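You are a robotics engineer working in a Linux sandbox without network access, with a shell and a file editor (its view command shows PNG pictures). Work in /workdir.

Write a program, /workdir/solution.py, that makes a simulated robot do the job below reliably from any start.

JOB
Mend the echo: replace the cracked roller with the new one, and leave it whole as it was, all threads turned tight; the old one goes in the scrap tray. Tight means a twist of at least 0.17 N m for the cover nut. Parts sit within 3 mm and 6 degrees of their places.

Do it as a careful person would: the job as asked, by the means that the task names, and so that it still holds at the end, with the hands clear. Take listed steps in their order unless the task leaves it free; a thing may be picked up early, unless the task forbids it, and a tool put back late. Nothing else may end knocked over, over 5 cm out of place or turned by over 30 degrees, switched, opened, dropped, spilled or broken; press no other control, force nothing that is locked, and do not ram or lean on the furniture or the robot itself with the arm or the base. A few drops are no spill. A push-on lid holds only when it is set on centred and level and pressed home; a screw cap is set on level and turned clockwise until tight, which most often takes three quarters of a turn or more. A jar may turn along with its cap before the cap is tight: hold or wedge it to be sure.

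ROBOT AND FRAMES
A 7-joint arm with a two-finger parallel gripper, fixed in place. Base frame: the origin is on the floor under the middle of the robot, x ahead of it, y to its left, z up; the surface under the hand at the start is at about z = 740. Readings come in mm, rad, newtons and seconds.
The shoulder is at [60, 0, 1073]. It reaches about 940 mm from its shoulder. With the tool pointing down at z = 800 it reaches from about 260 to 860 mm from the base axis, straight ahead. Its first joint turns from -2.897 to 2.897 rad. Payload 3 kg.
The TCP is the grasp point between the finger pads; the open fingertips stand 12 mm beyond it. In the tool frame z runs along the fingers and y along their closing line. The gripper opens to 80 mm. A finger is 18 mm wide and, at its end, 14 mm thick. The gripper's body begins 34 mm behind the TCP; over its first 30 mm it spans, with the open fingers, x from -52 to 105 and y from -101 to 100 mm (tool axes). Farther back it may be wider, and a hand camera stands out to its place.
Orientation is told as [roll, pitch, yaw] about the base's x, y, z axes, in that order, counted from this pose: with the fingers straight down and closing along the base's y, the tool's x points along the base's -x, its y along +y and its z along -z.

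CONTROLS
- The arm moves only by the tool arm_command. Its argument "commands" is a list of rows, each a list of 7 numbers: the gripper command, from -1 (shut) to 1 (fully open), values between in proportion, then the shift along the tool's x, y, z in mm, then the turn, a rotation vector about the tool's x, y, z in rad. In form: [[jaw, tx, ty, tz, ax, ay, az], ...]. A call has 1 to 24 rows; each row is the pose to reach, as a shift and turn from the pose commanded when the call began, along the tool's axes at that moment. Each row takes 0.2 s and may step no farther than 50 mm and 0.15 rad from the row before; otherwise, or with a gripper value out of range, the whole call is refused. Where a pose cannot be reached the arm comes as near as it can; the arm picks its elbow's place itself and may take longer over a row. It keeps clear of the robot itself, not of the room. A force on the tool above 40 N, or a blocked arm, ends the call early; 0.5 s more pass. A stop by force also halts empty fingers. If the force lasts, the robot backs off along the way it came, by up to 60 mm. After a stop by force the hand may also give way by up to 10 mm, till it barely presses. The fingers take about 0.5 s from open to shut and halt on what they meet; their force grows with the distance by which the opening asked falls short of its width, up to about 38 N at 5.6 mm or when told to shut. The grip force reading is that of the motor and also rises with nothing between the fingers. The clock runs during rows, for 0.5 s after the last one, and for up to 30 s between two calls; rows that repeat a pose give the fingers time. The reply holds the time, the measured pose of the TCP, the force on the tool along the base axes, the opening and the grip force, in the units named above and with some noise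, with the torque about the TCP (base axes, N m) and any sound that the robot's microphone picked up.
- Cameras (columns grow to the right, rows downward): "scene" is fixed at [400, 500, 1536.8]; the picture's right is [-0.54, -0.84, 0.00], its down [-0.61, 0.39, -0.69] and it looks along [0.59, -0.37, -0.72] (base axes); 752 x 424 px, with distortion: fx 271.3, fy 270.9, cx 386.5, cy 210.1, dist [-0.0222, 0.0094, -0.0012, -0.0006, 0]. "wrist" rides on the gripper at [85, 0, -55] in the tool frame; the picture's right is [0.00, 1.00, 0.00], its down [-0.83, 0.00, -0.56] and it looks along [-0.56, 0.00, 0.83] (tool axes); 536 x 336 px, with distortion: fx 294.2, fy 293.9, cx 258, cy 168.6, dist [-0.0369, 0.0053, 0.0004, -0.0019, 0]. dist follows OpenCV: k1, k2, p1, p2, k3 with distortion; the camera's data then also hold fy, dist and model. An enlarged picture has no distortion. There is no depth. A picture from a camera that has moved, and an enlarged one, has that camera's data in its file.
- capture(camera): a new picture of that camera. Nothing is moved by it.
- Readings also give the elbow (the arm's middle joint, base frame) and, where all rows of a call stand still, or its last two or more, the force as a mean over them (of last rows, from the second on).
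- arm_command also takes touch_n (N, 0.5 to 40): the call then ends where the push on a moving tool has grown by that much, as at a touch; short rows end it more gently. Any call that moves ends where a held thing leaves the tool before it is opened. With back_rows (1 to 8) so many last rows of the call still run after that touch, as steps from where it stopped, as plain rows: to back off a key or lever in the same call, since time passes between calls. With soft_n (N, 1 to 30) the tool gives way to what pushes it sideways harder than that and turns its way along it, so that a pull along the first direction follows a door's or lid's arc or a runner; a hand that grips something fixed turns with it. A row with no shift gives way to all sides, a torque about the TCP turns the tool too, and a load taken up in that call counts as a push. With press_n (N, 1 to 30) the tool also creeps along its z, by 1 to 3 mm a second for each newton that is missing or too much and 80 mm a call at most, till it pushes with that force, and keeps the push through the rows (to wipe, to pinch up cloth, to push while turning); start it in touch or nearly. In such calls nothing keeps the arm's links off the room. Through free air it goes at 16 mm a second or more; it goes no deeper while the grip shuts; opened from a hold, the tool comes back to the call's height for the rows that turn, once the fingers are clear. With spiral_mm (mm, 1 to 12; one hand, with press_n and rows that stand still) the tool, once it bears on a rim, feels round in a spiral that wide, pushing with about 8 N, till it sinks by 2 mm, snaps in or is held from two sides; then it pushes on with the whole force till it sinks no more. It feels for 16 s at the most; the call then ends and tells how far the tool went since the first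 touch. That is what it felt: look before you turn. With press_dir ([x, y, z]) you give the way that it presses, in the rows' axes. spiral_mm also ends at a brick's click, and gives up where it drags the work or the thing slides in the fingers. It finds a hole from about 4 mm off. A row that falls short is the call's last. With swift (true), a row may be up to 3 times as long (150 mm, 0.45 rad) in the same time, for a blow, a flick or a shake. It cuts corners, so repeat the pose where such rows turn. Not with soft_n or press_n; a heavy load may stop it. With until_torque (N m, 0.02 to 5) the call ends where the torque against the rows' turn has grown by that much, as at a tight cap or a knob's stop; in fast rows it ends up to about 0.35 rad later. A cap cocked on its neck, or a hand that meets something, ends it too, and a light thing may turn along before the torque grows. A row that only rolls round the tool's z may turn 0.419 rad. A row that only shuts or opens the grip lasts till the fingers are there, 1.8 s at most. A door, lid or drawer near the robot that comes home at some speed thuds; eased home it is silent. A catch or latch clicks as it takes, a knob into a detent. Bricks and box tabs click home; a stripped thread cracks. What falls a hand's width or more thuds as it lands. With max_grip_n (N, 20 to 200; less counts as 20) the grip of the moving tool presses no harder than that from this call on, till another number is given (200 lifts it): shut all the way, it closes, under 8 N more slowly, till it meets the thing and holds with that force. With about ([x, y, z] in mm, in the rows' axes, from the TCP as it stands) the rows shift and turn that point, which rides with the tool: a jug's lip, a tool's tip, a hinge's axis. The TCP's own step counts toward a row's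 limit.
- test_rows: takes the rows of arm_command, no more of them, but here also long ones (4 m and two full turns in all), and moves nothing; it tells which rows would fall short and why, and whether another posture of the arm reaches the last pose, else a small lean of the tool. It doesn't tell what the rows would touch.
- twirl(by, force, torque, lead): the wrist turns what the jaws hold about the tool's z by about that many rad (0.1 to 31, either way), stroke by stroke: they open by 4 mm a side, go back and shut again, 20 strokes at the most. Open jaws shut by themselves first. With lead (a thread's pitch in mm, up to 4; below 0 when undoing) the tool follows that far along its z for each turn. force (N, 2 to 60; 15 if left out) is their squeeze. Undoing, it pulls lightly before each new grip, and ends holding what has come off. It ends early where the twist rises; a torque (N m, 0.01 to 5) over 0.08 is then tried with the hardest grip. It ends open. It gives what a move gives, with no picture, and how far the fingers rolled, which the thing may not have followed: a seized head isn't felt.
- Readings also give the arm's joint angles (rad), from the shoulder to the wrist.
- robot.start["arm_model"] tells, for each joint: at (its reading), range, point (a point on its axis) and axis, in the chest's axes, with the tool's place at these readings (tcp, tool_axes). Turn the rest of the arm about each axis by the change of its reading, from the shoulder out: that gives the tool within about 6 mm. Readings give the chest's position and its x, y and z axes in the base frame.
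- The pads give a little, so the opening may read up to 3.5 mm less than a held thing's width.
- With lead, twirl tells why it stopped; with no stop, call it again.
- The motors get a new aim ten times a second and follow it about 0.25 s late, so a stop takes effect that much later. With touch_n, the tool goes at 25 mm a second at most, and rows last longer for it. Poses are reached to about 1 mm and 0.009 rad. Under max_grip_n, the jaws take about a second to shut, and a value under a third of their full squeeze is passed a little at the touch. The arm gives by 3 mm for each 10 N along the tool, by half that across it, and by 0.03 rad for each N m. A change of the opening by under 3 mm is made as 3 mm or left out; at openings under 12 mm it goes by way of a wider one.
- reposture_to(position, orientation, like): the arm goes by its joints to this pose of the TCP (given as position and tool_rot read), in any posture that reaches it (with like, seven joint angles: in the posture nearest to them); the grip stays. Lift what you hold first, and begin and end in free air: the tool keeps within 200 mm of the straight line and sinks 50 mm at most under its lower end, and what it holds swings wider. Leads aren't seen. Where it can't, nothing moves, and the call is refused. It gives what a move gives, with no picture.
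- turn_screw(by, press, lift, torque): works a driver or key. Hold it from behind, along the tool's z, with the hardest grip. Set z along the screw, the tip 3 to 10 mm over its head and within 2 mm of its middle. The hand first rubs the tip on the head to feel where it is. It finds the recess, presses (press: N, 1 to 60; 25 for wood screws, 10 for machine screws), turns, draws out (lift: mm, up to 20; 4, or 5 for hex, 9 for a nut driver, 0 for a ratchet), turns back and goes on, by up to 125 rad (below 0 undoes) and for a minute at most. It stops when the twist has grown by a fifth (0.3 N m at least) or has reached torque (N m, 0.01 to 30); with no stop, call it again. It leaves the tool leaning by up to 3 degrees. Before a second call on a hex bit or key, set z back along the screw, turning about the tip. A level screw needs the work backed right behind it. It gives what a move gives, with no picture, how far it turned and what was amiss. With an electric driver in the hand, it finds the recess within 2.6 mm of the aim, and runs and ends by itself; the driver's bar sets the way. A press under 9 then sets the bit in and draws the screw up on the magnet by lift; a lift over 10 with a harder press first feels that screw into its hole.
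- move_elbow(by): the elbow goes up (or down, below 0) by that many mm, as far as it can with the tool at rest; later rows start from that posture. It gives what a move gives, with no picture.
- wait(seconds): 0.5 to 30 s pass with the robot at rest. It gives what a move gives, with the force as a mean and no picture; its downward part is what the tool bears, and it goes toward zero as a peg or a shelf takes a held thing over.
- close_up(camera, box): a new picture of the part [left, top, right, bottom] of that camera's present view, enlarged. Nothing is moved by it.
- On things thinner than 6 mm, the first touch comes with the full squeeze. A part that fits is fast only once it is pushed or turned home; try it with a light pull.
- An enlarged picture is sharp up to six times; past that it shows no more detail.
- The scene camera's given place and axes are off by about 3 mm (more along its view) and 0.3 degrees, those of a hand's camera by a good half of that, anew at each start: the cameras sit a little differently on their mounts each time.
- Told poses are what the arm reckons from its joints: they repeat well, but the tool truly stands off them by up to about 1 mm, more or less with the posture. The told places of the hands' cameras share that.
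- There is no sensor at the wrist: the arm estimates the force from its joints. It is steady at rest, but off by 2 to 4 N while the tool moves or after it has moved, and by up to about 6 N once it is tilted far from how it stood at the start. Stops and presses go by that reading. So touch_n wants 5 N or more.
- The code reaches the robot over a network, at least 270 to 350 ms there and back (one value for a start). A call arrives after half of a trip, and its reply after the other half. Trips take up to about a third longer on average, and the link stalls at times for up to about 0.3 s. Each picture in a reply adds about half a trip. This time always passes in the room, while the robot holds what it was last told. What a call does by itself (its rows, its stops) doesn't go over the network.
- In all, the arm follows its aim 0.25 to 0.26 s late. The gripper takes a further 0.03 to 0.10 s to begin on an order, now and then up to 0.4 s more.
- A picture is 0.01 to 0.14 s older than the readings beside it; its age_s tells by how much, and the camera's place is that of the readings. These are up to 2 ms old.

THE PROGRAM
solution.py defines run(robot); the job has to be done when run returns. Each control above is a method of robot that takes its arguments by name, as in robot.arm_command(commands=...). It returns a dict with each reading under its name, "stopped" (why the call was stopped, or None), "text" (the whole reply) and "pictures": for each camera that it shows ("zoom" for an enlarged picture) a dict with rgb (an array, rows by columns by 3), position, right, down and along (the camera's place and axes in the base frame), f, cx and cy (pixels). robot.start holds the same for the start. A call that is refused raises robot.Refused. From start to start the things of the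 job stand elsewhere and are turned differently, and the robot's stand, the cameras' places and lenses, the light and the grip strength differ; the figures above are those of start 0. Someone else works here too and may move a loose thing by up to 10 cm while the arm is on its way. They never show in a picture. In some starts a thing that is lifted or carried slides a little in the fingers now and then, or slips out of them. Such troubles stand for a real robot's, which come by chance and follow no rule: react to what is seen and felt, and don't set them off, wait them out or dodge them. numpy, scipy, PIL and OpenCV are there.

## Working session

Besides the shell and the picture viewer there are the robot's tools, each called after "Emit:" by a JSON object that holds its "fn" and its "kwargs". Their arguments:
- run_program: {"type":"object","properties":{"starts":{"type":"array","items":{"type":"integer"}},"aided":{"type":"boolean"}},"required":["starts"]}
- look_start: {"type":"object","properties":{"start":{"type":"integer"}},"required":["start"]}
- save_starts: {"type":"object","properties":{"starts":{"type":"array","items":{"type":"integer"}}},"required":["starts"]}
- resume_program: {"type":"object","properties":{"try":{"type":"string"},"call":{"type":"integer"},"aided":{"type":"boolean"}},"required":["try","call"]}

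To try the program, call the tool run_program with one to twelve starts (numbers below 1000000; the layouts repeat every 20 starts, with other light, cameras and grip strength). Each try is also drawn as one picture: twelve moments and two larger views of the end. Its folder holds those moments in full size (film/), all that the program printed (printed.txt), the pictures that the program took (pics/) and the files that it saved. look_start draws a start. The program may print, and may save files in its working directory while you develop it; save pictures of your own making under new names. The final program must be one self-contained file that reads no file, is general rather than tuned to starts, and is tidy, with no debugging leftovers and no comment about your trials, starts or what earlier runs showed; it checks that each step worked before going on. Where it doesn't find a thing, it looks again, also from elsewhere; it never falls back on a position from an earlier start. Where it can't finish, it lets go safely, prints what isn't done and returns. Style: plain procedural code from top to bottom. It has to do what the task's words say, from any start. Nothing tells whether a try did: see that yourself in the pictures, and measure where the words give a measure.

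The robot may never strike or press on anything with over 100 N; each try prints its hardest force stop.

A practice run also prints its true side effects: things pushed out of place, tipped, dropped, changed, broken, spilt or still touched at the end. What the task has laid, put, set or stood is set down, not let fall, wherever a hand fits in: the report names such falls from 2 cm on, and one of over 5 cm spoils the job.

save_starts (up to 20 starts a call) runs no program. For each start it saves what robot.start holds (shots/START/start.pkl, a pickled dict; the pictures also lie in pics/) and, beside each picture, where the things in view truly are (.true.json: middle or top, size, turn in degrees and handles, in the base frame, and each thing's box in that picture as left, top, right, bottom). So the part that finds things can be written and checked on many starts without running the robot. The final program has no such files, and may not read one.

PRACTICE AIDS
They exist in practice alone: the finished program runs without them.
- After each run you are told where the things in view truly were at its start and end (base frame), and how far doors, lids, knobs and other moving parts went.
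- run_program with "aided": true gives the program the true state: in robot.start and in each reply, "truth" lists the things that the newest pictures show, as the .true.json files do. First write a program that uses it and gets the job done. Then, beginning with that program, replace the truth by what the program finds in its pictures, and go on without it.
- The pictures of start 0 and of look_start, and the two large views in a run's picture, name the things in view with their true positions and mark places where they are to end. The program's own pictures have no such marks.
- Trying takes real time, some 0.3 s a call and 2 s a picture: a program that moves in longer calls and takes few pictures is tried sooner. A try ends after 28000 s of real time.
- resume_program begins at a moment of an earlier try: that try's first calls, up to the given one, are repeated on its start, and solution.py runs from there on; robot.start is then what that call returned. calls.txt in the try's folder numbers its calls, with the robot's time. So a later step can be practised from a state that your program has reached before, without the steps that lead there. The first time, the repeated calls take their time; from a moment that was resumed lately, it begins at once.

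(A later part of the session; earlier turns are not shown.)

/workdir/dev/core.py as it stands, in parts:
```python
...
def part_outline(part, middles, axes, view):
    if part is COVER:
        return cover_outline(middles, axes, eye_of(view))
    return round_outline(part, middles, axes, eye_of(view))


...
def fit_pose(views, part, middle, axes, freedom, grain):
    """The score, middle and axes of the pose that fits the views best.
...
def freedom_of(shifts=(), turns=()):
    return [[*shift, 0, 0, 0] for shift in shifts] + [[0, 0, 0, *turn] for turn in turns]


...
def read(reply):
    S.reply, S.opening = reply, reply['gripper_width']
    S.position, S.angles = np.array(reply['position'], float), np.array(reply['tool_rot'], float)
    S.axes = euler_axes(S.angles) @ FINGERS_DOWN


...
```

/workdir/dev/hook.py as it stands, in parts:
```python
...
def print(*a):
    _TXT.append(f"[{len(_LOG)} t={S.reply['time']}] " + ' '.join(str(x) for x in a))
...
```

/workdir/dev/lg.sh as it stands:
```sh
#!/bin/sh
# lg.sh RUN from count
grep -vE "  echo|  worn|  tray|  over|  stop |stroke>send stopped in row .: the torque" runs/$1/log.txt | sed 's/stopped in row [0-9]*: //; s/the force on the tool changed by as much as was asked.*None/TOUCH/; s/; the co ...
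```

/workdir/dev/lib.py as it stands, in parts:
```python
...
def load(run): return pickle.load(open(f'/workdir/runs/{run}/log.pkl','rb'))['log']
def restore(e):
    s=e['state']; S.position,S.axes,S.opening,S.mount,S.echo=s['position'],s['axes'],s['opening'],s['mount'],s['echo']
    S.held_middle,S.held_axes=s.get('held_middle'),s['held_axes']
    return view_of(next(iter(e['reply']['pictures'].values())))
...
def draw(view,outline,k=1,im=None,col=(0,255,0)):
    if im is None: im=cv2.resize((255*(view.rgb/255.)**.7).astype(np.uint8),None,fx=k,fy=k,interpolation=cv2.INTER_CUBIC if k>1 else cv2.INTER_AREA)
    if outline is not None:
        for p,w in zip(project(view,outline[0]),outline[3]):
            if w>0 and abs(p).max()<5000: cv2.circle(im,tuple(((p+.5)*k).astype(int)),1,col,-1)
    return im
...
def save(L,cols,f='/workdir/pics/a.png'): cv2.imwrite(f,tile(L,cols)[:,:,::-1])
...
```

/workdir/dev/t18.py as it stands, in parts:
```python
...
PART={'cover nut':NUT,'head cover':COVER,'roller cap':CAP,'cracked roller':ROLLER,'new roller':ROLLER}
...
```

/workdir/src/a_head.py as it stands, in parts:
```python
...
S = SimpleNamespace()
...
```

Emit:
{"fn": "run_program", "kwargs": {"starts": [100,101,102,103,104,105,106,107,108,109,110,111], "aided": false}}

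```text
start 100: the program ran to its end; ended at 872 s after 417 calls; force stops 0; side effects: none; picture: runs/022_start100/film.png
truly, at the start (base frame, mm): tape echo middle [600.0, 324.0, 794.0], turned -20.0 degrees; new roller middle [575.0, 16.0, 747.0], turned 74.0 degrees; head cover middle [593.0, 305.0, 826.0], turned -20.0 degrees; cover nut middle [501.0, 338.0, 844.0], turned -20.0 degrees; cover nut middle [685.0, 272.0, 844.0], turned -20.0 degrees; scrap tray top [728.0, 113.0, 744.0], turned -87.0 degrees; scrap tray middle [728.0, 113.0, 753.0], turned -87.0 degrees
truly, at the end (base frame, mm): tape echo middle [599.0, 322.0, 794.0], turned -20.0 degrees; new roller middle [626.0, 292.0, 811.0], turned 119.0 degrees; head cover middle [592.0, 304.0, 826.0], turned -19.0 degrees; cover nut middle [500.0, 337.0, 844.0], turned -26.0 degrees; cover nut middle [685.0, 271.0, 844.0], turned -8.0 degrees; cracked roller middle [733.0, 117.0, 751.0], turned -27.0 degrees; scrap tray top [729.0, 113.0, 744.0], turned -87.0 degrees; scrap tray middle [729.0, 113.0, 753.0], turned -87.0 degrees
[414 t=867.6] The new roller is in, the echo is closed and the cracked roller is in the scrap tray.

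start 101: the program ran to its end; ended at 954 s after 446 calls; force stops 0; side effects: none; picture: runs/022_start101/film.png
truly, at the start (base frame, mm): tape echo middle [631.0, 260.0, 794.0], turned -34.0 degrees; new roller middle [574.0, 113.0, 747.0], turned -79.0 degrees; head cover middle [620.0, 244.0, 826.0], turned -34.0 degrees; cover nut middle [539.0, 299.0, 844.0], turned -34.0 degrees; cover nut middle [701.0, 189.0, 844.0], turned -34.0 degrees; scrap tray top [799.0, 99.0, 744.0], turned -45.0 degrees; caddy middle [293.0, 434.0, 766.0], turned -45.0 degrees
truly, at the end (base frame, mm): tape echo middle [630.0, 259.0, 794.0], turned -35.0 degrees; head cover middle [618.0, 244.0, 826.0], turned -35.0 degrees; cover nut middle [538.0, 299.0, 844.0], turned -62.0 degrees; cover nut middle [699.0, 187.0, 844.0], turned 111.0 degrees; cracked roller middle [812.0, 91.0, 751.0], turned -120.0 degrees; scrap tray top [799.0, 99.0, 744.0], turned -45.0 degrees; scrap tray middle [799.0, 99.0, 753.0], turned -45.0 degrees; echo leaflet middle [874.0, 389.0, 873.0], turned -41.0 degrees
[443 t=950.5] The new roller is in, the echo is closed and the cracked roller is in the scrap tray.

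start 102: the program ran to its end; ended at 963 s after 439 calls; force stops 0; side effects: none; picture: runs/022_start102/film.png
truly, at the start (base frame, mm): tape echo middle [621.0, 154.0, 794.0], turned -44.0 degrees; new roller middle [504.0, 99.0, 747.0], turned -32.0 degrees; head cover middle [607.0, 140.0, 826.0], turned -44.0 degrees; cover nut middle [537.0, 209.0, 844.0], turned -44.0 degrees; cover nut middle [677.0, 72.0, 844.0], turned -44.0 degrees; scrap tray top [799.0, 28.0, 744.0], turned -45.0 degrees; caddy middle [293.0, 363.0, 766.0], turned -45.0 degrees; head cleaner bottle middle [269.0, 573.0, 780.0], turned -45.0 degrees
truly, at the end (base frame, mm): tape echo middle [619.0, 153.0, 794.0], turned -44.0 degrees; head cover middle [606.0, 139.0, 826.0], turned -44.0 degrees; cover nut middle [535.0, 207.0, 844.0], turned -72.0 degrees; cover nut middle [676.0, 71.0, 844.0], turned 98.0 degrees; cracked roller middle [797.0, 36.0, 751.0], turned 46.0 degrees; scrap tray top [800.0, 28.0, 744.0], turned -45.0 degrees; scrap tray middle [800.0, 28.0, 753.0], turned -45.0 degrees; echo leaflet middle [854.0, 318.0, 873.0], turned -35.0 degrees
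[436 t=959.1] The new roller is in, the echo is closed and the cracked roller is in the scrap tray.

start 103: the program ran to its end; ended at 889 s after 424 calls; force stops 0; side effects: none; picture: runs/022_start103/film.png
truly, at the start (base frame, mm): tape echo middle [528.0, 130.0, 794.0], turned -52.0 degrees; new roller middle [676.0, 237.0, 747.0], turned 88.0 degrees; head cover middle [512.0, 118.0, 826.0], turned -52.0 degrees; cover nut middle [452.0, 195.0, 844.0], turned -52.0 degrees; cover nut middle [573.0, 41.0, 844.0], turned -52.0 degrees; cracked roller middle [535.0, 90.0, 811.0], turned -52.0 degrees; scrap tray top [799.0, 99.0, 744.0], turned -45.0 degrees
truly, at the end (base frame, mm): tape echo middle [527.0, 129.0, 794.0], turned -52.0 degrees; head cover middle [511.0, 117.0, 826.0], turned -51.0 degrees; cover nut middle [451.0, 194.0, 844.0], turned -96.0 degrees; cover nut middle [572.0, 40.0, 844.0], turned 108.0 degrees; cracked roller middle [801.0, 101.0, 751.0], turned -60.0 degrees; scrap tray top [800.0, 99.0, 744.0], turned -45.0 degrees; scrap tray middle [800.0, 99.0, 753.0], turned -45.0 degrees; echo leaflet middle [821.0, 387.0, 873.0], turned -40.0 degrees
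[421 t=885.0] The new roller is in, the echo is closed and the cracked roller is in the scrap tray.

start 104: the program ran to its end; ended at 1136 s after 492 calls; force stops 0; side effects: none; picture: runs/022_start104/film.png
truly, at the start (base frame, mm): tape echo middle [585.0, 65.0, 794.0], turned -52.0 degrees; new roller middle [657.0, 274.0, 747.0], turned -77.0 degrees; head cover middle [570.0, 53.0, 826.0], turned -52.0 degrees; cover nut middle [509.0, 130.0, 844.0], turned -52.0 degrees; cover nut middle [630.0, -24.0, 844.0], turned -52.0 degrees; scrap tray top [749.0, 196.0, 744.0], turned 141.0 degrees
truly, at the end (base frame, mm): tape echo middle [584.0, 64.0, 794.0], turned -52.0 degrees; head cover middle [568.0, 52.0, 826.0], turned -52.0 degrees; cover nut middle [508.0, 129.0, 844.0], turned -79.0 degrees; cover nut middle [629.0, -25.0, 844.0], turned 93.0 degrees; cracked roller middle [751.0, 200.0, 751.0], turned -54.0 degrees; scrap tray top [749.0, 196.0, 744.0], turned 141.0 degrees; scrap tray middle [749.0, 196.0, 753.0], turned 141.0 degrees; echo leaflet middle [885.0, 403.0, 873.0], turned -48.0 degrees
[489 t=1131.8] The new roller is in, the echo is closed and the cracked roller is in the scrap tray.

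start 105: the program ran to its end; ended at 2044 s after 702 calls; force stops 5, the hardest at 40 N; side effects: none; picture: runs/022_start105/film.png
truly, at the start (base frame, mm): tape echo middle [616.0, 295.0, 794.0], turned -45.0 degrees; new roller middle [509.0, 153.0, 747.0], turned 70.0 degrees; head cover middle [602.0, 282.0, 826.0], turned -45.0 degrees; cover nut middle [533.0, 351.0, 844.0], turned -45.0 degrees; cover nut middle [671.0, 212.0, 844.0], turned -45.0 degrees; scrap tray top [834.0, 134.0, 744.0], turned -45.0 degrees
truly, at the end (base frame, mm): tape echo middle [607.0, 296.0, 794.0], turned -42.0 degrees; new roller middle [620.0, 258.0, 811.0], turned 73.0 degrees; head cover middle [561.0, 259.0, 816.0], turned -66.0 degrees; roller cap middle [620.0, 257.0, 825.0], turned -8.0 degrees; cover nut middle [508.0, 339.0, 814.0], turned 83.0 degrees; cover nut middle [666.0, 286.0, 809.0], turned -117.0 degrees; echo leaflet middle [870.0, 391.0, 873.0], turned -48.0 degrees; scrap tray middle [834.0, 134.0, 753.0], turned -45.0 degrees
solution.py:673: RuntimeWarning: invalid value encountered in sqrt
  return [(yaw, part.width * np.sqrt(1 - slant ** 2) + part.height * slant, part.width if slant < 0.14 else part.height)
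solution.py:374: RuntimeWarning: invalid value encountered in cast
  cells = np.clip(np.round((points[..., :2] / MAP_HALF + 1) * last / 2).astype(int), 0, last)
[699 t=2039.6] Not done: the cover nut could not be put in its place

start 106: the program ran to its end; ended at 952 s after 442 calls; force stops 0; side effects: none; picture: runs/022_start106/film.png
truly, at the start (base frame, mm): tape echo middle [536.0, 388.0, 794.0], turned -1.0 degrees; new roller middle [564.0, 141.0, 747.0], turned -152.0 degrees; head cover middle [535.0, 369.0, 826.0], turned -1.0 degrees; cover nut middle [437.0, 371.0, 844.0], turned -1.0 degrees; cover nut middle [633.0, 367.0, 844.0], turned -1.0 degrees; scrap tray top [693.0, 205.0, 744.0], turned -45.0 degrees; caddy middle [187.0, 540.0, 766.0], turned -45.0 degrees; head cleaner bottle middle [163.0, 750.0, 780.0], turned -45.0 degrees; duster middle [21.0, 737.0, 756.0], its own corners [[-70.0, 809.0, 742.0], [-50.0, 704.0, 741.0], [28.0, 612.0, 741.0], [74.0, 780.0, 741.0]], 29% lying open
truly, at the end (base frame, mm): tape echo middle [536.0, 388.0, 794.0], turned -1.0 degrees; new roller middle [572.0, 368.0, 811.0], turned -100.0 degrees; head cover middle [535.0, 368.0, 826.0], turned -1.0 degrees; cover nut middle [437.0, 370.0, 844.0], turned 13.0 degrees; cover nut middle [633.0, 367.0, 844.0], turned -20.0 degrees; cracked roller middle [694.0, 210.0, 751.0], turned 0.0 degrees; scrap tray top [693.0, 205.0, 744.0], turned -45.0 degrees; scrap tray middle [693.0, 205.0, 753.0], turned -45.0 degrees
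[439 t=948.0] The new roller is in, the echo is closed and the cracked roller is in the scrap tray.

start 107: the program ran to its end; ended at 928 s after 425 calls; force stops 0; side effects: none; picture: runs/022_start107/film.png
truly, at the start (base frame, mm): tape echo middle [461.0, 182.0, 794.0], turned -42.0 degrees; new roller middle [331.0, 336.0, 747.0], turned -138.0 degrees; head cover middle [448.0, 168.0, 826.0], turned -42.0 degrees; cover nut middle [375.0, 233.0, 844.0], turned -42.0 degrees; cover nut middle [521.0, 102.0, 844.0], turned -42.0 degrees; scrap tray top [533.0, 371.0, 744.0], turned 173.0 degrees
truly, at the end (base frame, mm): tape echo middle [459.0, 181.0, 794.0], turned -42.0 degrees; head cover middle [446.0, 167.0, 826.0], turned -42.0 degrees; cover nut middle [373.0, 232.0, 844.0], turned 87.0 degrees; cover nut middle [519.0, 101.0, 844.0], turned 101.0 degrees; cracked roller middle [533.0, 375.0, 751.0], turned 128.0 degrees; scrap tray top [533.0, 370.0, 744.0], turned 173.0 degrees; scrap tray middle [533.0, 370.0, 753.0], turned 173.0 degrees; echo leaflet middle [775.0, 487.0, 873.0], turned -51.0 degrees; caddy middle [222.0, 505.0, 766.0], turned -45.0 degrees
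[422 t=923.9] The new roller is in, the echo is closed and the cracked roller is in the scrap tray.

start 108: the program ran to its end; ended at 893 s after 421 calls; force stops 0; side effects: none; picture: runs/022_start108/film.png
truly, at the start (base frame, mm): tape echo middle [661.0, 388.0, 794.0], turned -67.0 degrees; new roller middle [471.0, 246.0, 747.0], turned 109.0 degrees; head cover middle [643.0, 380.0, 826.0], turned -67.0 degrees; cover nut middle [604.0, 470.0, 844.0], turned -67.0 degrees; cover nut middle [682.0, 290.0, 844.0], turned -67.0 degrees; scrap tray top [785.0, 184.0, 744.0], turned 16.0 degrees; caddy middle [328.0, 540.0, 766.0], turned -45.0 degrees
truly, at the end (base frame, mm): tape echo middle [659.0, 387.0, 794.0], turned -66.0 degrees; new roller middle [656.0, 346.0, 811.0], turned 79.0 degrees; head cover middle [642.0, 379.0, 826.0], turned -66.0 degrees; cover nut middle [602.0, 469.0, 844.0], turned 62.0 degrees; cover nut middle [681.0, 289.0, 844.0], turned -94.0 degrees; cracked roller middle [787.0, 187.0, 751.0], turned -59.0 degrees; scrap tray top [786.0, 184.0, 744.0], turned 16.0 degrees; scrap tray middle [786.0, 184.0, 753.0], turned 16.0 degrees
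[418 t=888.5] The new roller is in, the echo is closed and the cracked roller is in the scrap tray.

start 109: the program ran to its end; ended at 948 s after 440 calls; force stops 0; side effects: none; picture: runs/022_start109/film.png
truly, at the start (base frame, mm): tape echo middle [525.0, 142.0, 794.0], turned -42.0 degrees; new roller middle [617.0, 290.0, 747.0], turned 86.0 degrees; head cover middle [512.0, 128.0, 826.0], turned -42.0 degrees; cover nut middle [439.0, 193.0, 844.0], turned -42.0 degrees; cover nut middle [585.0, 63.0, 844.0], turned -42.0 degrees; scrap tray top [522.0, 387.0, 744.0], turned 138.0 degrees; scrap tray middle [522.0, 387.0, 753.0], turned 138.0 degrees; caddy middle [222.0, 505.0, 766.0], turned -45.0 degrees
truly, at the end (base frame, mm): tape echo middle [523.0, 141.0, 794.0], turned -42.0 degrees; head cover middle [511.0, 127.0, 826.0], turned -42.0 degrees; cover nut middle [437.0, 192.0, 844.0], turned -64.0 degrees; cracked roller middle [525.0, 396.0, 751.0], turned -12.0 degrees; scrap tray top [522.0, 388.0, 744.0], turned 138.0 degrees; scrap tray middle [522.0, 388.0, 753.0], turned 138.0 degrees; echo leaflet middle [786.0, 512.0, 873.0], turned -46.0 degrees; caddy middle [222.0, 505.0, 766.0], turned -45.0 degrees
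[437 t=944.3] The new roller is in, the echo is closed and the cracked roller is in the scrap tray.

start 110: the program ran to its end; ended at 985 s after 438 calls; force stops 0; side effects: none; picture: runs/022_start110/film.png
truly, at the start (base frame, mm): tape echo middle [545.0, 135.0, 794.0], turned -24.0 degrees; new roller middle [442.0, 293.0, 747.0], turned -52.0 degrees; head cover middle [537.0, 117.0, 826.0], turned -24.0 degrees; cover nut middle [447.0, 157.0, 844.0], turned -24.0 degrees; cover nut middle [626.0, 78.0, 844.0], turned -24.0 degrees; scrap tray top [799.0, 28.0, 744.0], turned -45.0 degrees; caddy middle [293.0, 363.0, 766.0], turned -45.0 degrees; head cleaner bottle middle [269.0, 573.0, 780.0], turned -45.0 degrees; caddy leaflet middle [526.0, 696.0, 873.0], turned -45.0 degrees
truly, at the end (base frame, mm): tape echo middle [544.0, 135.0, 794.0], turned -24.0 degrees; head cover middle [536.0, 117.0, 826.0], turned -24.0 degrees; cover nut middle [446.0, 156.0, 844.0], turned 122.0 degrees; cover nut middle [626.0, 77.0, 844.0], turned -23.0 degrees; cracked roller middle [801.0, 32.0, 751.0], turned -61.0 degrees; scrap tray top [799.0, 28.0, 744.0], turned -45.0 degrees; scrap tray middle [799.0, 28.0, 753.0], turned -45.0 degrees; echo leaflet middle [817.0, 288.0, 873.0], turned -41.0 degrees
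[435 t=980.1] The new roller is in, the echo is closed and the cracked roller is in the scrap tray.

start 111: the program ran to its end; ended at 913 s after 420 calls; force stops 0; side effects: none; picture: runs/022_start111/film.png
truly, at the start (base frame, mm): tape echo middle [490.0, 226.0, 794.0], turned -42.0 degrees; new roller middle [370.0, 405.0, 747.0], turned 34.0 degrees; head cover middle [477.0, 211.0, 826.0], turned -42.0 degrees; cover nut middle [405.0, 277.0, 844.0], turned -42.0 degrees; cover nut middle [550.0, 146.0, 844.0], turned -42.0 degrees; scrap tray top [693.0, 134.0, 744.0], turned -45.0 degrees; scrap tray middle [693.0, 134.0, 753.0], turned -45.0 degrees
truly, at the end (base frame, mm): tape echo middle [489.0, 224.0, 794.0], turned -42.0 degrees; head cover middle [476.0, 210.0, 826.0], turned -42.0 degrees; cover nut middle [403.0, 275.0, 844.0], turned 94.0 degrees; cover nut middle [548.0, 144.0, 844.0], turned -77.0 degrees; cracked roller middle [697.0, 135.0, 751.0], turned 30.0 degrees; scrap tray top [693.0, 134.0, 744.0], turned -45.0 degrees; scrap tray middle [693.0, 134.0, 753.0], turned -45.0 degrees; echo leaflet middle [715.0, 430.0, 873.0], turned -57.0 degrees
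[417 t=908.3] The new roller is in, the echo is closed and the cracked roller is in the scrap tray.
```

```bash
cd /workdir; grep -c "Trying again" runs/022*/log.txt | tr '\n' ' '; echo; for r in runs/022*; do echo $r $(grep -h "Trying again\|  search" $r/log.txt | head -4 | cut -c1-70 | tr '\n' ';'); done | cut -c1-260; dev/lg.sh 022_start105 225 60 190
```

```text
runs/022_start100/log.txt:0 runs/022_start101/log.txt:1 runs/022_start102/log.txt:0 runs/022_start103/log.txt:0 runs/022_start104/log.txt:2 runs/022_start105/log.txt:16 runs/022_start106/log.txt:1 runs/022_start107/log.txt:0 runs/022_start108/log.txt:0 runs/022_start109/log.txt:0 runs/022_start110/log.txt:0 runs/022_start111/log.txt:0 
runs/022_start100
runs/022_start101 [206 t=444.7] Trying again: the fingers missed the new roller;[222 t=482.8] search new roller [573.87 112.81 740. ] | 0.61 [499. ;
runs/022_start102
runs/022_start103
runs/022_start104 [356 t=770.4] Trying again: the cover nut slipped out of the fingers;[369 t=795.1] search cover nut [641.13 29.88 802. ] | 0.42 [626. ;[399 t=907.9] Trying again: the cover nut slipped out of the fingers;[413 t=936.0] search cover nut [624.09
runs/022_start105 [310 t=672.5] Trying again: the fingers missed the cover nut;[322 t=702.6] Trying again: the fingers met something on their way dow;[334 t=722.5] Trying again: the fingers met something on their way dow;[346 t=756.2] Trying again: the fingers
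runs/022_start106 [281 t=593.5] Trying again: the cover nut slipped out of the fingers;[294 t=618.0] search cover nut [480.66 410.13 802. ] | 0.41 [493. 4;
runs/022_start107
runs/022_start108
runs/022_start109
runs/022_start110
runs/022_start111
227 aim roller cap 0.83 [0.21 0.38 0. ]
232 carry roller cap [843 850 853 853]
235 held roller cap 0.61 [ 3.58 0. -3.43 -0. 0.12 -0. ] along -4.9 across [-0.36 -0.48]
238 touch [-0.23 0.16 10.35]
239 !! bring>fit>slide_on>send it sank and bears again, or is held from two sides; the commanded pose is now the measured o snap [627.2, 255.7, 832.8] 
239 spiral [-2.23 -1.84 1.95]
246 locate roller cap [0.94] [627.43 255.63 825. ] [0.05 0.11 0. ] tilt 0
250 locate head cover [0.7 0.64 0.38 0.27 0.35 0.26 0.58 0.58] [682.74 57.38 750. ] [-0.06 -0.31 0. ] tilt 0
250 grasp head cover 1.2 [0. 0. 5.5] 1.21 0.0 50 49.5 60
253 aim head cover 0.69 [ 0.15 -0.62 0. ]
258 carry head cover [839 863 863 883 883 883 883 883 883 883 883 883]
260 held head cover 0.33 [-0.79 0. 2.63 0. 0.01 -0. ] along 2.1 across [0.97 1.4 ]
264 touch [-0.42 -0.01 -2.23]
271 locate head cover [0.79 0.74 0.46 0.42 0.47 0.4 0.68 0.68] [602.51 281.11 826. ] [ 0.37 -0.1 0. ] tilt 0
275 locate cover nut [0.65 0.59 0.32 0.29 0.33 0.26 0.55 0.29 0.55 0.29] [607.24 350.47 809.53] [ 0.07 -0.5 0. ] tilt 0
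275 grasp cover nut 9.4 [0. 0. 8.5] 0.47 0.0 23 23.0 33
278 aim cover nut 0.66 [0.16 0.11 0. ]
283 carry cover nut [859 859 859 872 884 888 888 888 888 886 874 874 874]
286 held cover nut 0.53 [-5.47 0. 3.65 0. -0.04 0. ] along 6.6 across [-0.18 -0.22]
290 touch [ 0.16 -0.12 2.51]
291 !! bring>fit>slide_on>send it sank and bears again, or is held from two sides; the commanded pose is now the measured o None [542.2, 338.4, 851.7] 
291 spiral [ 3.86 -9.42 -8.89]
292 !! bring>fit>tighten>stroke>send the force on the tool passed its limit at 40 N (the readings are from after the stop); the c None [535.7, 337.5, 851.5] 
295 !! bring>fit>tighten>stroke>send the force on the tool passed its limit at 40 N (the readings are from after the stop); the c None [534.8, 344.1, 859.6] 
298 !! bring>fit>tighten>stroke>send the held thing left the tool None [533.6, 340.3, 855.2] 
301 !! bring>fit>tighten>stroke>send the force on the tool passed its limit at 40 N (the readings are from after the stop); the c None [530.0, 339.4, 855.8] 
304 !! bring>fit>tighten>stroke>send the force on the tool passed its limit at 40 N (the readings are from after the stop); the c None [526.1, 339.6, 856.2] 
307 !! bring>fit>tighten>stroke>send the force on the tool passed its limit at 40 N (the readings are from after the stop); the c None [521.4, 341.4, 857.0] 
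310 Trying again: the fingers missed the cover nut
316 locate cover nut [0.16 0.34 0.22 0.24 0.18 0.21 0.32 0.59 0.26 0.35] [508.58 328.63 813.37] [-16.67 -12.17 -30.13] tilt 90
316 grasp cover nut 95.1 [-4.5 -0.1 3. ] -0.61 0.0 25 23.0 35
319 aim cover nut 0.74 [ 0.11 -0.26 0. ]
322 Trying again: the fingers met something on their way down
328 locate cover nut [0.73] [508.79 328.64 813.37] [0.1 0.27 0. ] tilt 90
328 grasp cover nut 125.8 [0. 0. 3.] -0.23 0.0 27 15.0 37
331 aim cover nut 0.71 [0.25 0.45 0. ]
334 Trying again: the fingers met something on their way down
340 locate cover nut [0.67 0.6 0.26 0.45 0.29 0.29 0.59 0.37 0.6 0.37] [508.77 328.79 813.37] [-0.27 -0.3 0. ] tilt 90
340 grasp cover nut 140.1 [-3.9 -2.2 4.5] -0.11 -0.32 27 15.0 37
343 aim cover nut 0.67 [0.41 0.33 0. ]
346 Trying again: the fingers met something on their way down
353 locate cover nut [0.72] [508.87 328.63 813.37] [-0.3 -0.48 0. ] tilt 90
353 grasp cover nut 142.6 [-4.4 -1.1 4.5] 2.77 0.2 27 15.0 37
357 aim cover nut 0.28 [-1.19 4.21 0. ]
357 Trying again: the cover nut is not where it was
363 locate cover nut [0.68 0.65 0.46 0.22 0.23 0.25 0.61 0.38 0.61 0.4 ] [509.05 328.08 813.37] [ 0.18 -0.56 0. ] tilt 90
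363 grasp cover nut 126.5 [-4.5 0.2 4.5] -0.68 -0.2 25 23.0 35
366 aim cover nut 0.76 [0.07 0.63 0. ]
369 Trying again: the fingers met something on their way down
376 locate cover nut [0.26 0.53 0.77 0.34 0.24 0.29 0.71 0.47 0.47 0.71] [507.94 339.36 813.65] [-1.18 10.65 0.28] tilt 90
376 grasp cover nut 59.5 [0. 0. 3.] -0.61 -0.2 25 23.0 35
379 aim cover nut 0.81 [ 0.23 -0.19 0. ]
382 Trying again: the fingers met something on their way down
389 locate cover nut [0.79] [508.08 339.04 813.65] [-0.08 -0.13 0. ] tilt 90
389 grasp cover nut 69.4 [-4.5 -0. 4.5] -0.64 -0.42 25 23.0 35
392 aim cover nut 0.75 [-0.34 -0.06 0. ]
395 Trying again: the fingers met something on their way down
403 locate cover nut [0.79] [508.23 338.93 813.65] [ 0.49 -0.06 0. ] tilt 90
403 grasp cover nut 84.3 [-4.5 -0. 3. ] -0.64 0.0 25 23.0 35
406 aim cover nut 0.79 [-0.38 0.06 0. ]
```

View /workdir/runs/022_start105/film.png

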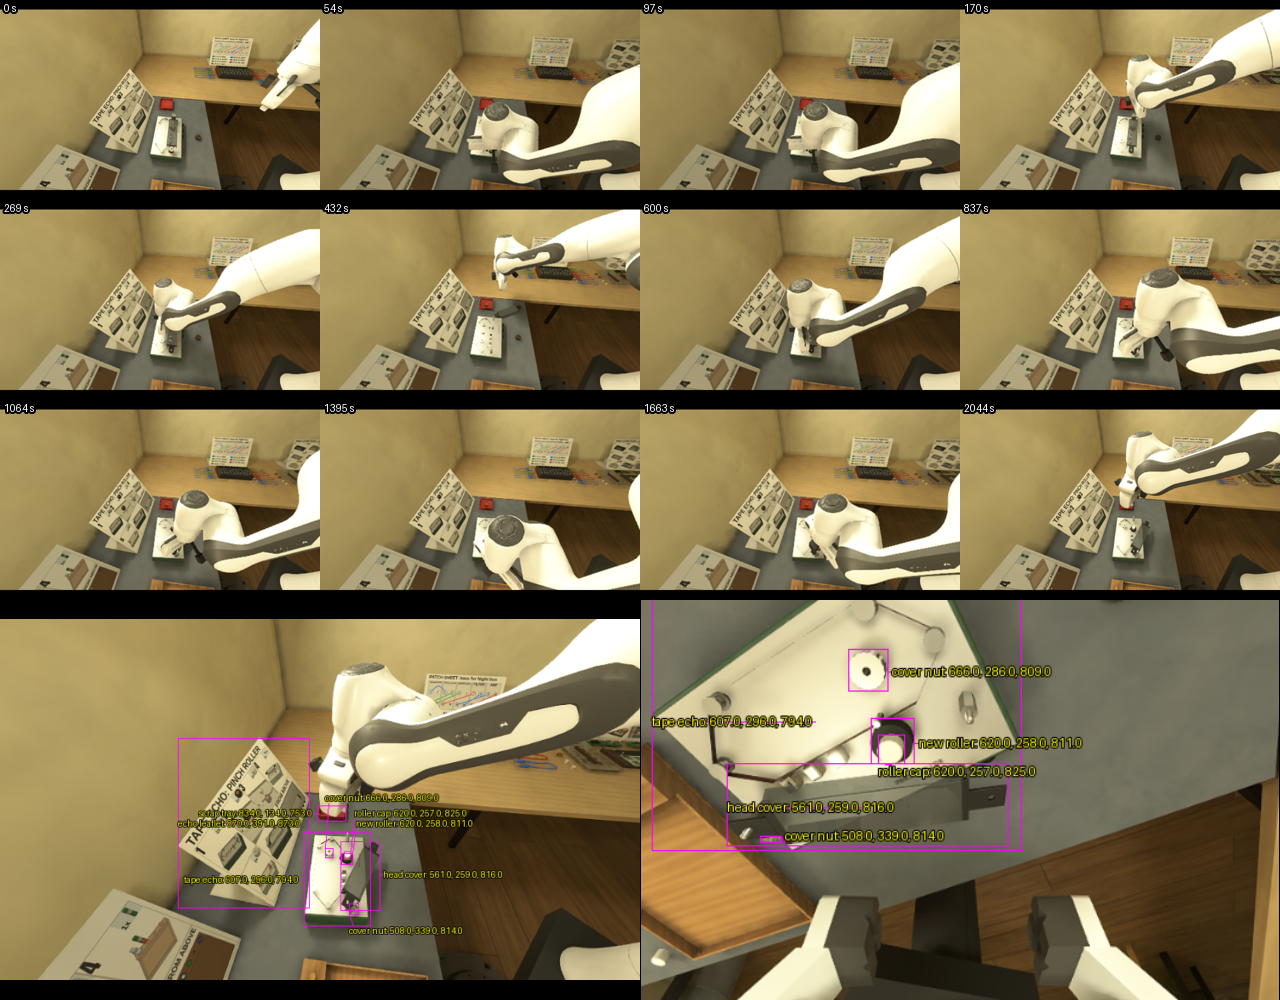

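```bash
cd /workdir; grep -h "  held" runs/019*/log.txt runs/020*/log.txt runs/021*/log.txt runs/022*/log.txt /dev/null | sed 's/.*held //' | awk '{a=$0; sub(/.*along /,"",a); split(a,b," "); if (b[1]>2.5||b[1]<-2.5) print}' | cut -c1-110; grep -h "  held" runs/019*/log.txt runs/020*/log.txt runs/021*/log.txt runs/022*/log.txt | wc -l
cat > dev/t29.py <<'EOF'
exec(open('/workdir/dev/t18.py').read().split("if __name__")[0])
L=[]
for arg in sys.argv[1:]:
    run,n=arg.split(':'); log=load(run); e=log[int(n)-1]; view=restore(e); part=PART[e['state']['held']]
    x,y,z=S.axes.T; middle, axes = S.position + S.axes @ S.held_middle, S.axes @ S.held_axes
    s,m,a=fit_pose([view], part, middle, axes, freedom_of([y, 7 * x, 7 * z], [0.3 * y]), 0.4)
    s0,m0,a0=fit_pose([view], part, middle, axes, freedom_of([0.7*y, 0.7 * x, 0.7 * z], [0.03 * y]), 0.4)
    print(arg,s,(m-middle)@S.axes,s0,(m0-middle)@S.axes)
    im=draw(view,part_outline(part,m,a,view)); draw(view,part_outline(part,m0,a0,view),im=im,col=(255,0,0)); L.append(im)
save(L,2)
EOF
python3 dev/t29.py 022_start105:286 022_start105:235
```

```text
cover nut 0.74 [-2.11  0.    1.84  0.   -0.02  0.  ] along 2.8 across [0.15 0.2 ]
cover nut 0.65 [ 2.19  0.   -1.43 -0.    0.01  0.  ] along -2.6 across [0.13 0.16]
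roller cap 0.61 [ 3.58  0.   -3.43 -0.    0.12 -0.  ] along -4.9 across [-0.36 -0.48]
cover nut 0.53 [-5.47  0.    3.65  0.   -0.04  0.  ] along 6.6 across [-0.18 -0.22]
head cover 0.35 [-1.25  0.    6.59 -0.    0.01  0.  ] along 4.9 across [2.7  3.69]
114
022_start105:286 0.5254454242392828 [-5.47 -1.03  3.65] 0.4121591403414157 [ 0.26 -0.71  0.14]
022_start105:235 0.6065942411953277 [ 3.58 -0.62 -3.43] 0.4730029634142989 [-0.22 -0.06 -0.2 ]
```

View /workdir/pics/a.png

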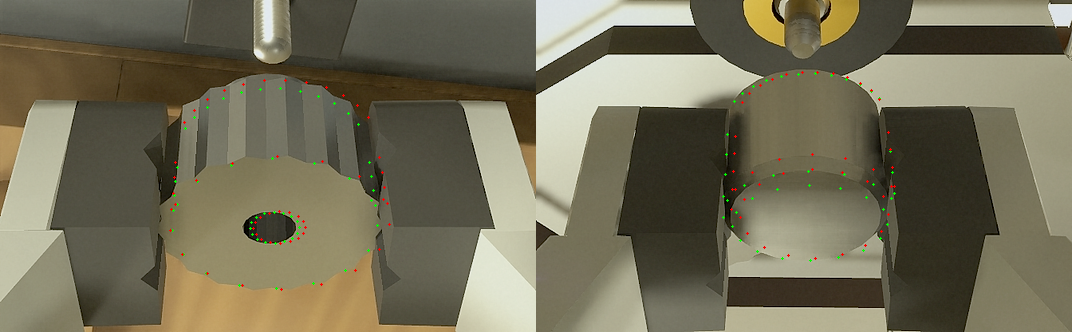

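```bash
cd /workdir && wc -l src/*.py && cat src/a_head.py src/e_motion.py
```

```text
  140 src/a_head.py
  206 src/b_vision.py
  195 src/c_parts.py
  219 src/d_plan.py
  121 src/e_motion.py
  220 src/f_find.py
  314 src/g_job.py
 1415 total
"""Replace the tape echo's cracked pinch roller.

The nuts, the head cover and the roller's cap come off and are set aside, the cracked roller goes
into the scrap tray, and the echo is put together again around the new roller. Every step looks for
its part first and again afterwards, and is done over until the part is where it belongs.
Lengths are in mm and angles in rad. Places on the echo are told in its own frame: the origin is the
middle of the deck, x runs along the cover and y towards the rear.
"""
from types import SimpleNamespace

import cv2
import numpy as np
from scipy.ndimage import gaussian_filter1d, map_coordinates
from scipy.spatial.transform import Rotation

UP = np.array([0.0, 0.0, 1.0])
FINGERS_DOWN = np.diag([-1.0, 1.0, -1.0])
SHOULDER = np.array([60.0, 0.0])
SHOULDER_Z = 1073.0

TABLE_Z = 740.0
DECK_Z = 802.0
DECK_HALF = (116.0, 76.0)
STUDS = ((-98.0, -25.0), (98.0, -25.0))
SPINDLE = (36.0, -25.0)
COVER_MIDDLE = (0.0, -25.0)
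NUT_SPOTS = ((-46.0, 27.0), (52.0, 28.0))
CAP_SPOT = (4.0, 27.0)
TAPE_LOOP = ((-72, -9), (67, -9), (101, 19), (73, 61), (-62, 63), (-101, 20), (-72, -9))
# The echo's body, knobs, tape guides, heads, capstan, spindle and studs: x, y, half x, half y, top.
FIXTURES = ((0, 0, 119, 79, DECK_Z), (48, -85, 43, 5, 785),
            (-59.5, 59.5, 6, 6, 815), (70, 57.5, 6, 6, 815), (-97.5, 20.5, 6, 6, 815), (97.5, 21.5, 6, 6, 815),
            (-56, -16.5, 5, 5, 814), (-33, -16.5, 5, 5, 814), (-9.5, -16.5, 5, 5, 814), (36, -6, 2, 2, 820),
            (36, -25, 2, 2, 827), (-98, -25, 4, 4, 847), (98, -25, 4, 4, 847))
THREAD_STROKES = 12
TRAVEL_Z = 900.0
LEAN_RANGE = (-0.5, 0.95)
LEAST_SCORE = 0.43
RULED_OUT = 1000.0
CELL = 4.0
MAP_HALF = 1000.0

# width: the opening read when the part is held. grip: the TCP's height over its middle. squeeze: in newtons.
# seat: the height of its middle when fitted. tip: the same when it stands on the tip of its pin.
# above, below: the round edges seen from there, each as (radius, depth, side, weight); side 1 is brighter
# inside, -1 darker and 0 either, and an edge of weight -1 must not show. wall: the depths under the top
# between which the part has its full radius.
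NUT = SimpleNamespace(radius=11.65, height=15.0, width=23.0, grip=8.5, squeeze=200, seat=843.5, tip=854.5,
                      above=((11.65, 0, 0, 1.5), (2.77, 0, -1, 1.5), (7.0, 0, 0, -1)),
                      below=((11.65, 5, 0, 1), (7.0, 0, 0, 1), (2.77, 0, -1, 1)), wall=(0.0, 10.0))
CAP = SimpleNamespace(radius=9.0, height=12.0, width=17.0, grip=9.0, squeeze=30, seat=825.0, tip=833.0,
                      above=((8.0, 0, 0, 1.5), (9.0, 1, 0, 1.5), (2.6, 0, -1, -1)),
                      below=((9.0, 0, 0, 1), (2.6, 0, -1, 1)), wall=(1.0, 12.3))
ROLLER_FACE = ((15.5, 0.5, 0, 1), (8.04, 0, 1, 1), (4.1, 0, -1, 1))
ROLLER = SimpleNamespace(radius=15.5, height=14.0, width=30.4, grip=7.6, squeeze=25, seat=811.0, tip=834.0,
                         above=ROLLER_FACE, below=ROLLER_FACE, wall=(0.5, 13.5))
COVER = SimpleNamespace(radius=25.0, height=20.0, width=49.5, grip=5.5, squeeze=25, seat=826.0, tip=840.0)

S = SimpleNamespace()


class Setback(Exception):
    """A step went wrong and can be tried again."""


class Unfinished(Exception):
    """The job cannot go on."""


class Missing(Unfinished):
    """A part is nowhere to be seen."""


# ---------------------------------------------------------------- geometry

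def wrap(angle):
    return (angle + np.pi) % (2 * np.pi) - np.pi


def heading(angle):
    return np.array([np.cos(angle), np.sin(angle), 0.0])


def unit(vectors):
    return vectors / np.maximum(np.linalg.norm(vectors, axis=-1, keepdims=True), 1e-9)


def turn_z(angle):
    return Rotation.from_euler('z', angle).as_matrix()


def euler_axes(angles):
    return Rotation.from_euler('xyz', angles).as_matrix()


def tool_axes(yaw, pitch=0.0):
    return euler_axes([0.0, pitch, yaw]) @ FINGERS_DOWN


def yaw_of(axes):
    return np.arctan2(axes[1, 0], axes[0, 0])


def azimuth(point):
    return np.arctan2(point[1] - SHOULDER[1], point[0] - SHOULDER[0])


def reach_of(points):
    return np.linalg.norm(np.asarray(points)[..., :2] - SHOULDER, axis=-1)


def at_height(points, z):
    points = np.asarray(points, float)[..., :2]
    return np.concatenate([points, np.full(points.shape[:-1] + (1,), z)], -1)


def placed(points, pose):
    """Points of a thing that stands at pose, which is x, y and yaw, in the base frame."""
    return points @ turn_z(pose[2]).T + at_height(pose, 0.0)


def on_echo(place, z):
    return placed(at_height(place, z), S.echo)


def in_echo_frame(points):
    return (points - at_height(S.echo, 0.0)) @ turn_z(S.echo[2])


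def square_grid(middle, half, step, z):
    line = np.arange(-half, half + step / 2, step)
    return at_height(np.stack(np.meshgrid(middle[0] + line, middle[1] + line), -1), z)


def block(xs, ys, zs, step):
    """Points no more than step apart that fill a box, given by its ranges along x, y and z."""
    lines = [np.linspace(low, high, int(np.ceil((high - low) / step)) + 1) for low, high in (xs, ys, zs)]
    return np.stack(np.meshgrid(*lines), -1).reshape(-1, 3)


# ---------------------------------------------------------------- the arm

def read(reply):
    S.reply, S.opening = reply, reply['gripper_width']
    S.position, S.angles = np.array(reply['position'], float), np.array(reply['tool_rot'], float)
    S.axes = euler_axes(S.angles) @ FINGERS_DOWN


def jaw_for(opening):
    return float(np.clip(opening / 40 - 1, -1, 1))


def note_hold(item, width):
    S.held, S.held_width = item, width
    S.held_middle, S.held_axes = (item.middle - S.position) @ S.axes * [1, 0, 1], S.axes.T @ item.axes


def note_release():
    item, S.held = S.held, None
    item.middle, item.axes = S.position + S.axes @ S.held_middle, S.axes @ S.held_axes
    return item


def send(rows, **options):
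    """Run rows and tell whether they ran to their end. Raises Setback if the held part is gone."""
    read(S.robot.arm_command(commands=np.array(rows, float).tolist(), **options))
    S.jaw, S.stopped = rows[-1][0], S.reply['stopped'] or ''
    S.heard += S.reply.get('heard') or ''
    if S.held is not None and (S.opening < S.held_width - 4 or 'left the tool' in S.stopped):
        item = note_release()
        item.lost = True
        raise Setback(f'the {item.name} slipped out of the fingers')
    return not S.stopped and 'out of reach' not in S.reply['text']


def set_grip(opening, **options):
    return send([[jaw_for(opening), 0, 0, 0, 0, 0, 0]], **options)


def line_to(target, yaw, pitch, step):
    """Poses from the present one to a target, turning the way that the wrist allows; yaw None keeps the turn."""
    start, end = np.r_[S.position, S.angles], np.r_[target, S.angles]
    if yaw is not None:
        turn = wrist_turn(yaw, target) - wrist_turn(start[5], start) + wrap(azimuth(target) - azimuth(start))
        end[3:] = 0.0, pitch, start[5] + turn
    count = max(np.linalg.norm((end - start)[:3]) / step, np.linalg.norm((end - start)[3:]) / 0.13)
    return np.linspace(start, end, int(count) + 2)


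def follow(poses, opening=None, **options):
    """Go through poses, each a position and three angles. Tells whether the hand got to the last."""
    jaw = S.jaw if opening is None else jaw_for(opening)
    for some in np.array_split(poses, (len(poses) + 21) // 22):
        turns = Rotation.from_matrix(S.axes.T @ euler_axes(some[:, 3:]) @ FINGERS_DOWN).as_rotvec()
        if not send([[jaw, *(pose[:3] - S.position) @ S.axes, *turn] for pose, turn in zip(some, turns)], **options):
            return False
    return True


def move(target, yaw=None, pitch=0.0, opening=None, step=40.0, **options):
    return follow(line_to(target, yaw, pitch, step)[1:], opening, **options)


def rise(z, **options):
    return move(at_height(S.position, z), **options)


def travel(target, yaw, pitch=0.0, opening=None):
    """Take the empty hand up, over and down to a pose."""
    z = max(TRAVEL_Z + 70 * max(abs(pitch), abs(S.angles[1])), target[2])
    return ((S.position[2] > z - 25 or rise(z))
            and move(at_height(target, z), yaw, pitch, opening)
            and (target[2] > z - 0.5 or move(target, yaw, pitch)))


def carry(target, yaw, pitch):
    """Bring the held part over a target, low over whatever lies on the way. A long turn is made at the lower end."""
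    poses = line_to(at_height(target, S.position[2]), yaw, pitch, 22.0)
    index, way = np.arange(len(poses)), poses[-1, :2] - poses[0, :2]
    shares = np.minimum(index / (int(np.linalg.norm(way) / 22) + 1), 1)
    poses[:, :2] = poses[0, :2] + np.outer(shares if target[2] < S.position[2] else 1 - shares[::-1], way)
    ground = widened(np.maximum(height_map(), S.strangers), 8)
    slack = (0, 0, 10 if S.held.part is COVER else 0)
    load = np.vstack([S.held_middle + slack + surface_of(S.held.part, 6.0) @ S.held_axes.T,
                      finger_points(S.opening), HAND_BODY])
    needed = np.array([11 - headroom(ground, at_height(pose, 0.0), load @ (euler_axes(pose[3:]) @ FINGERS_DOWN).T)
                       for pose in poses])
    needed[[0, -1]] = np.maximum(needed[[0, -1]], (S.position[2], target[2]))
    poses[:, 2] = (needed - 24 * np.maximum(abs(index[:, None] - index) - 1, 0)).max(1)
    print('  carry', S.held.name, poses[:, 2].round().astype(int))
    if not follow(np.vstack([line_to(poses[0, :3], None, 0.0, 16.0)[1:], poses])):
        raise Setback(f'the hand was stopped on its way with the {S.held.name}')


def look():
    return view_of(S.robot.capture(camera='wrist')['pictures']['wrist'])


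def look_closely(point, zoom):
    """An enlarged picture round a point."""
    known = S.first_view
    middle = project(known, known.position + known.axes @ S.axes.T @ (point - S.position))
    size = np.array(known.grey.shape[::-1])
    corner = np.clip(middle - size / zoom / 2, 0, size - size / zoom)
    box = [int(value) for value in (*corner, *(corner + size / zoom))]
    return view_of(S.robot.close_up(camera='wrist', box=box)['pictures']['zoom'])


def look_at(point, yaw, height, closely=False, opening=80.0):
    """Bring the camera's axis onto a point, with the TCP so much higher, and take a picture."""
    travel(point + height * UP - (0.675 * height - 48) * heading(yaw), yaw, 0.0, opening)
    return look_closely(point, (height + 55) / 52) if closely else look()


def view_yaws(point):
    """Tool yaws for looking at a point from up to four sides, those first from which the echo does not hide it."""
    eyes = {yaw: point + 300 * UP - 200 * heading(yaw) for yaw in azimuth(point) + np.array([0.8, -0.7, 2.3, -1.6])}
    yaws = [yaw for k, yaw in enumerate(eyes) if k < 2 or map_value(S.clutter_depth, eyes[yaw]) < 90]
    return sorted(yaws, key=lambda yaw: behind_echo(eyes[yaw], at_height(point, TABLE_Z)))
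```

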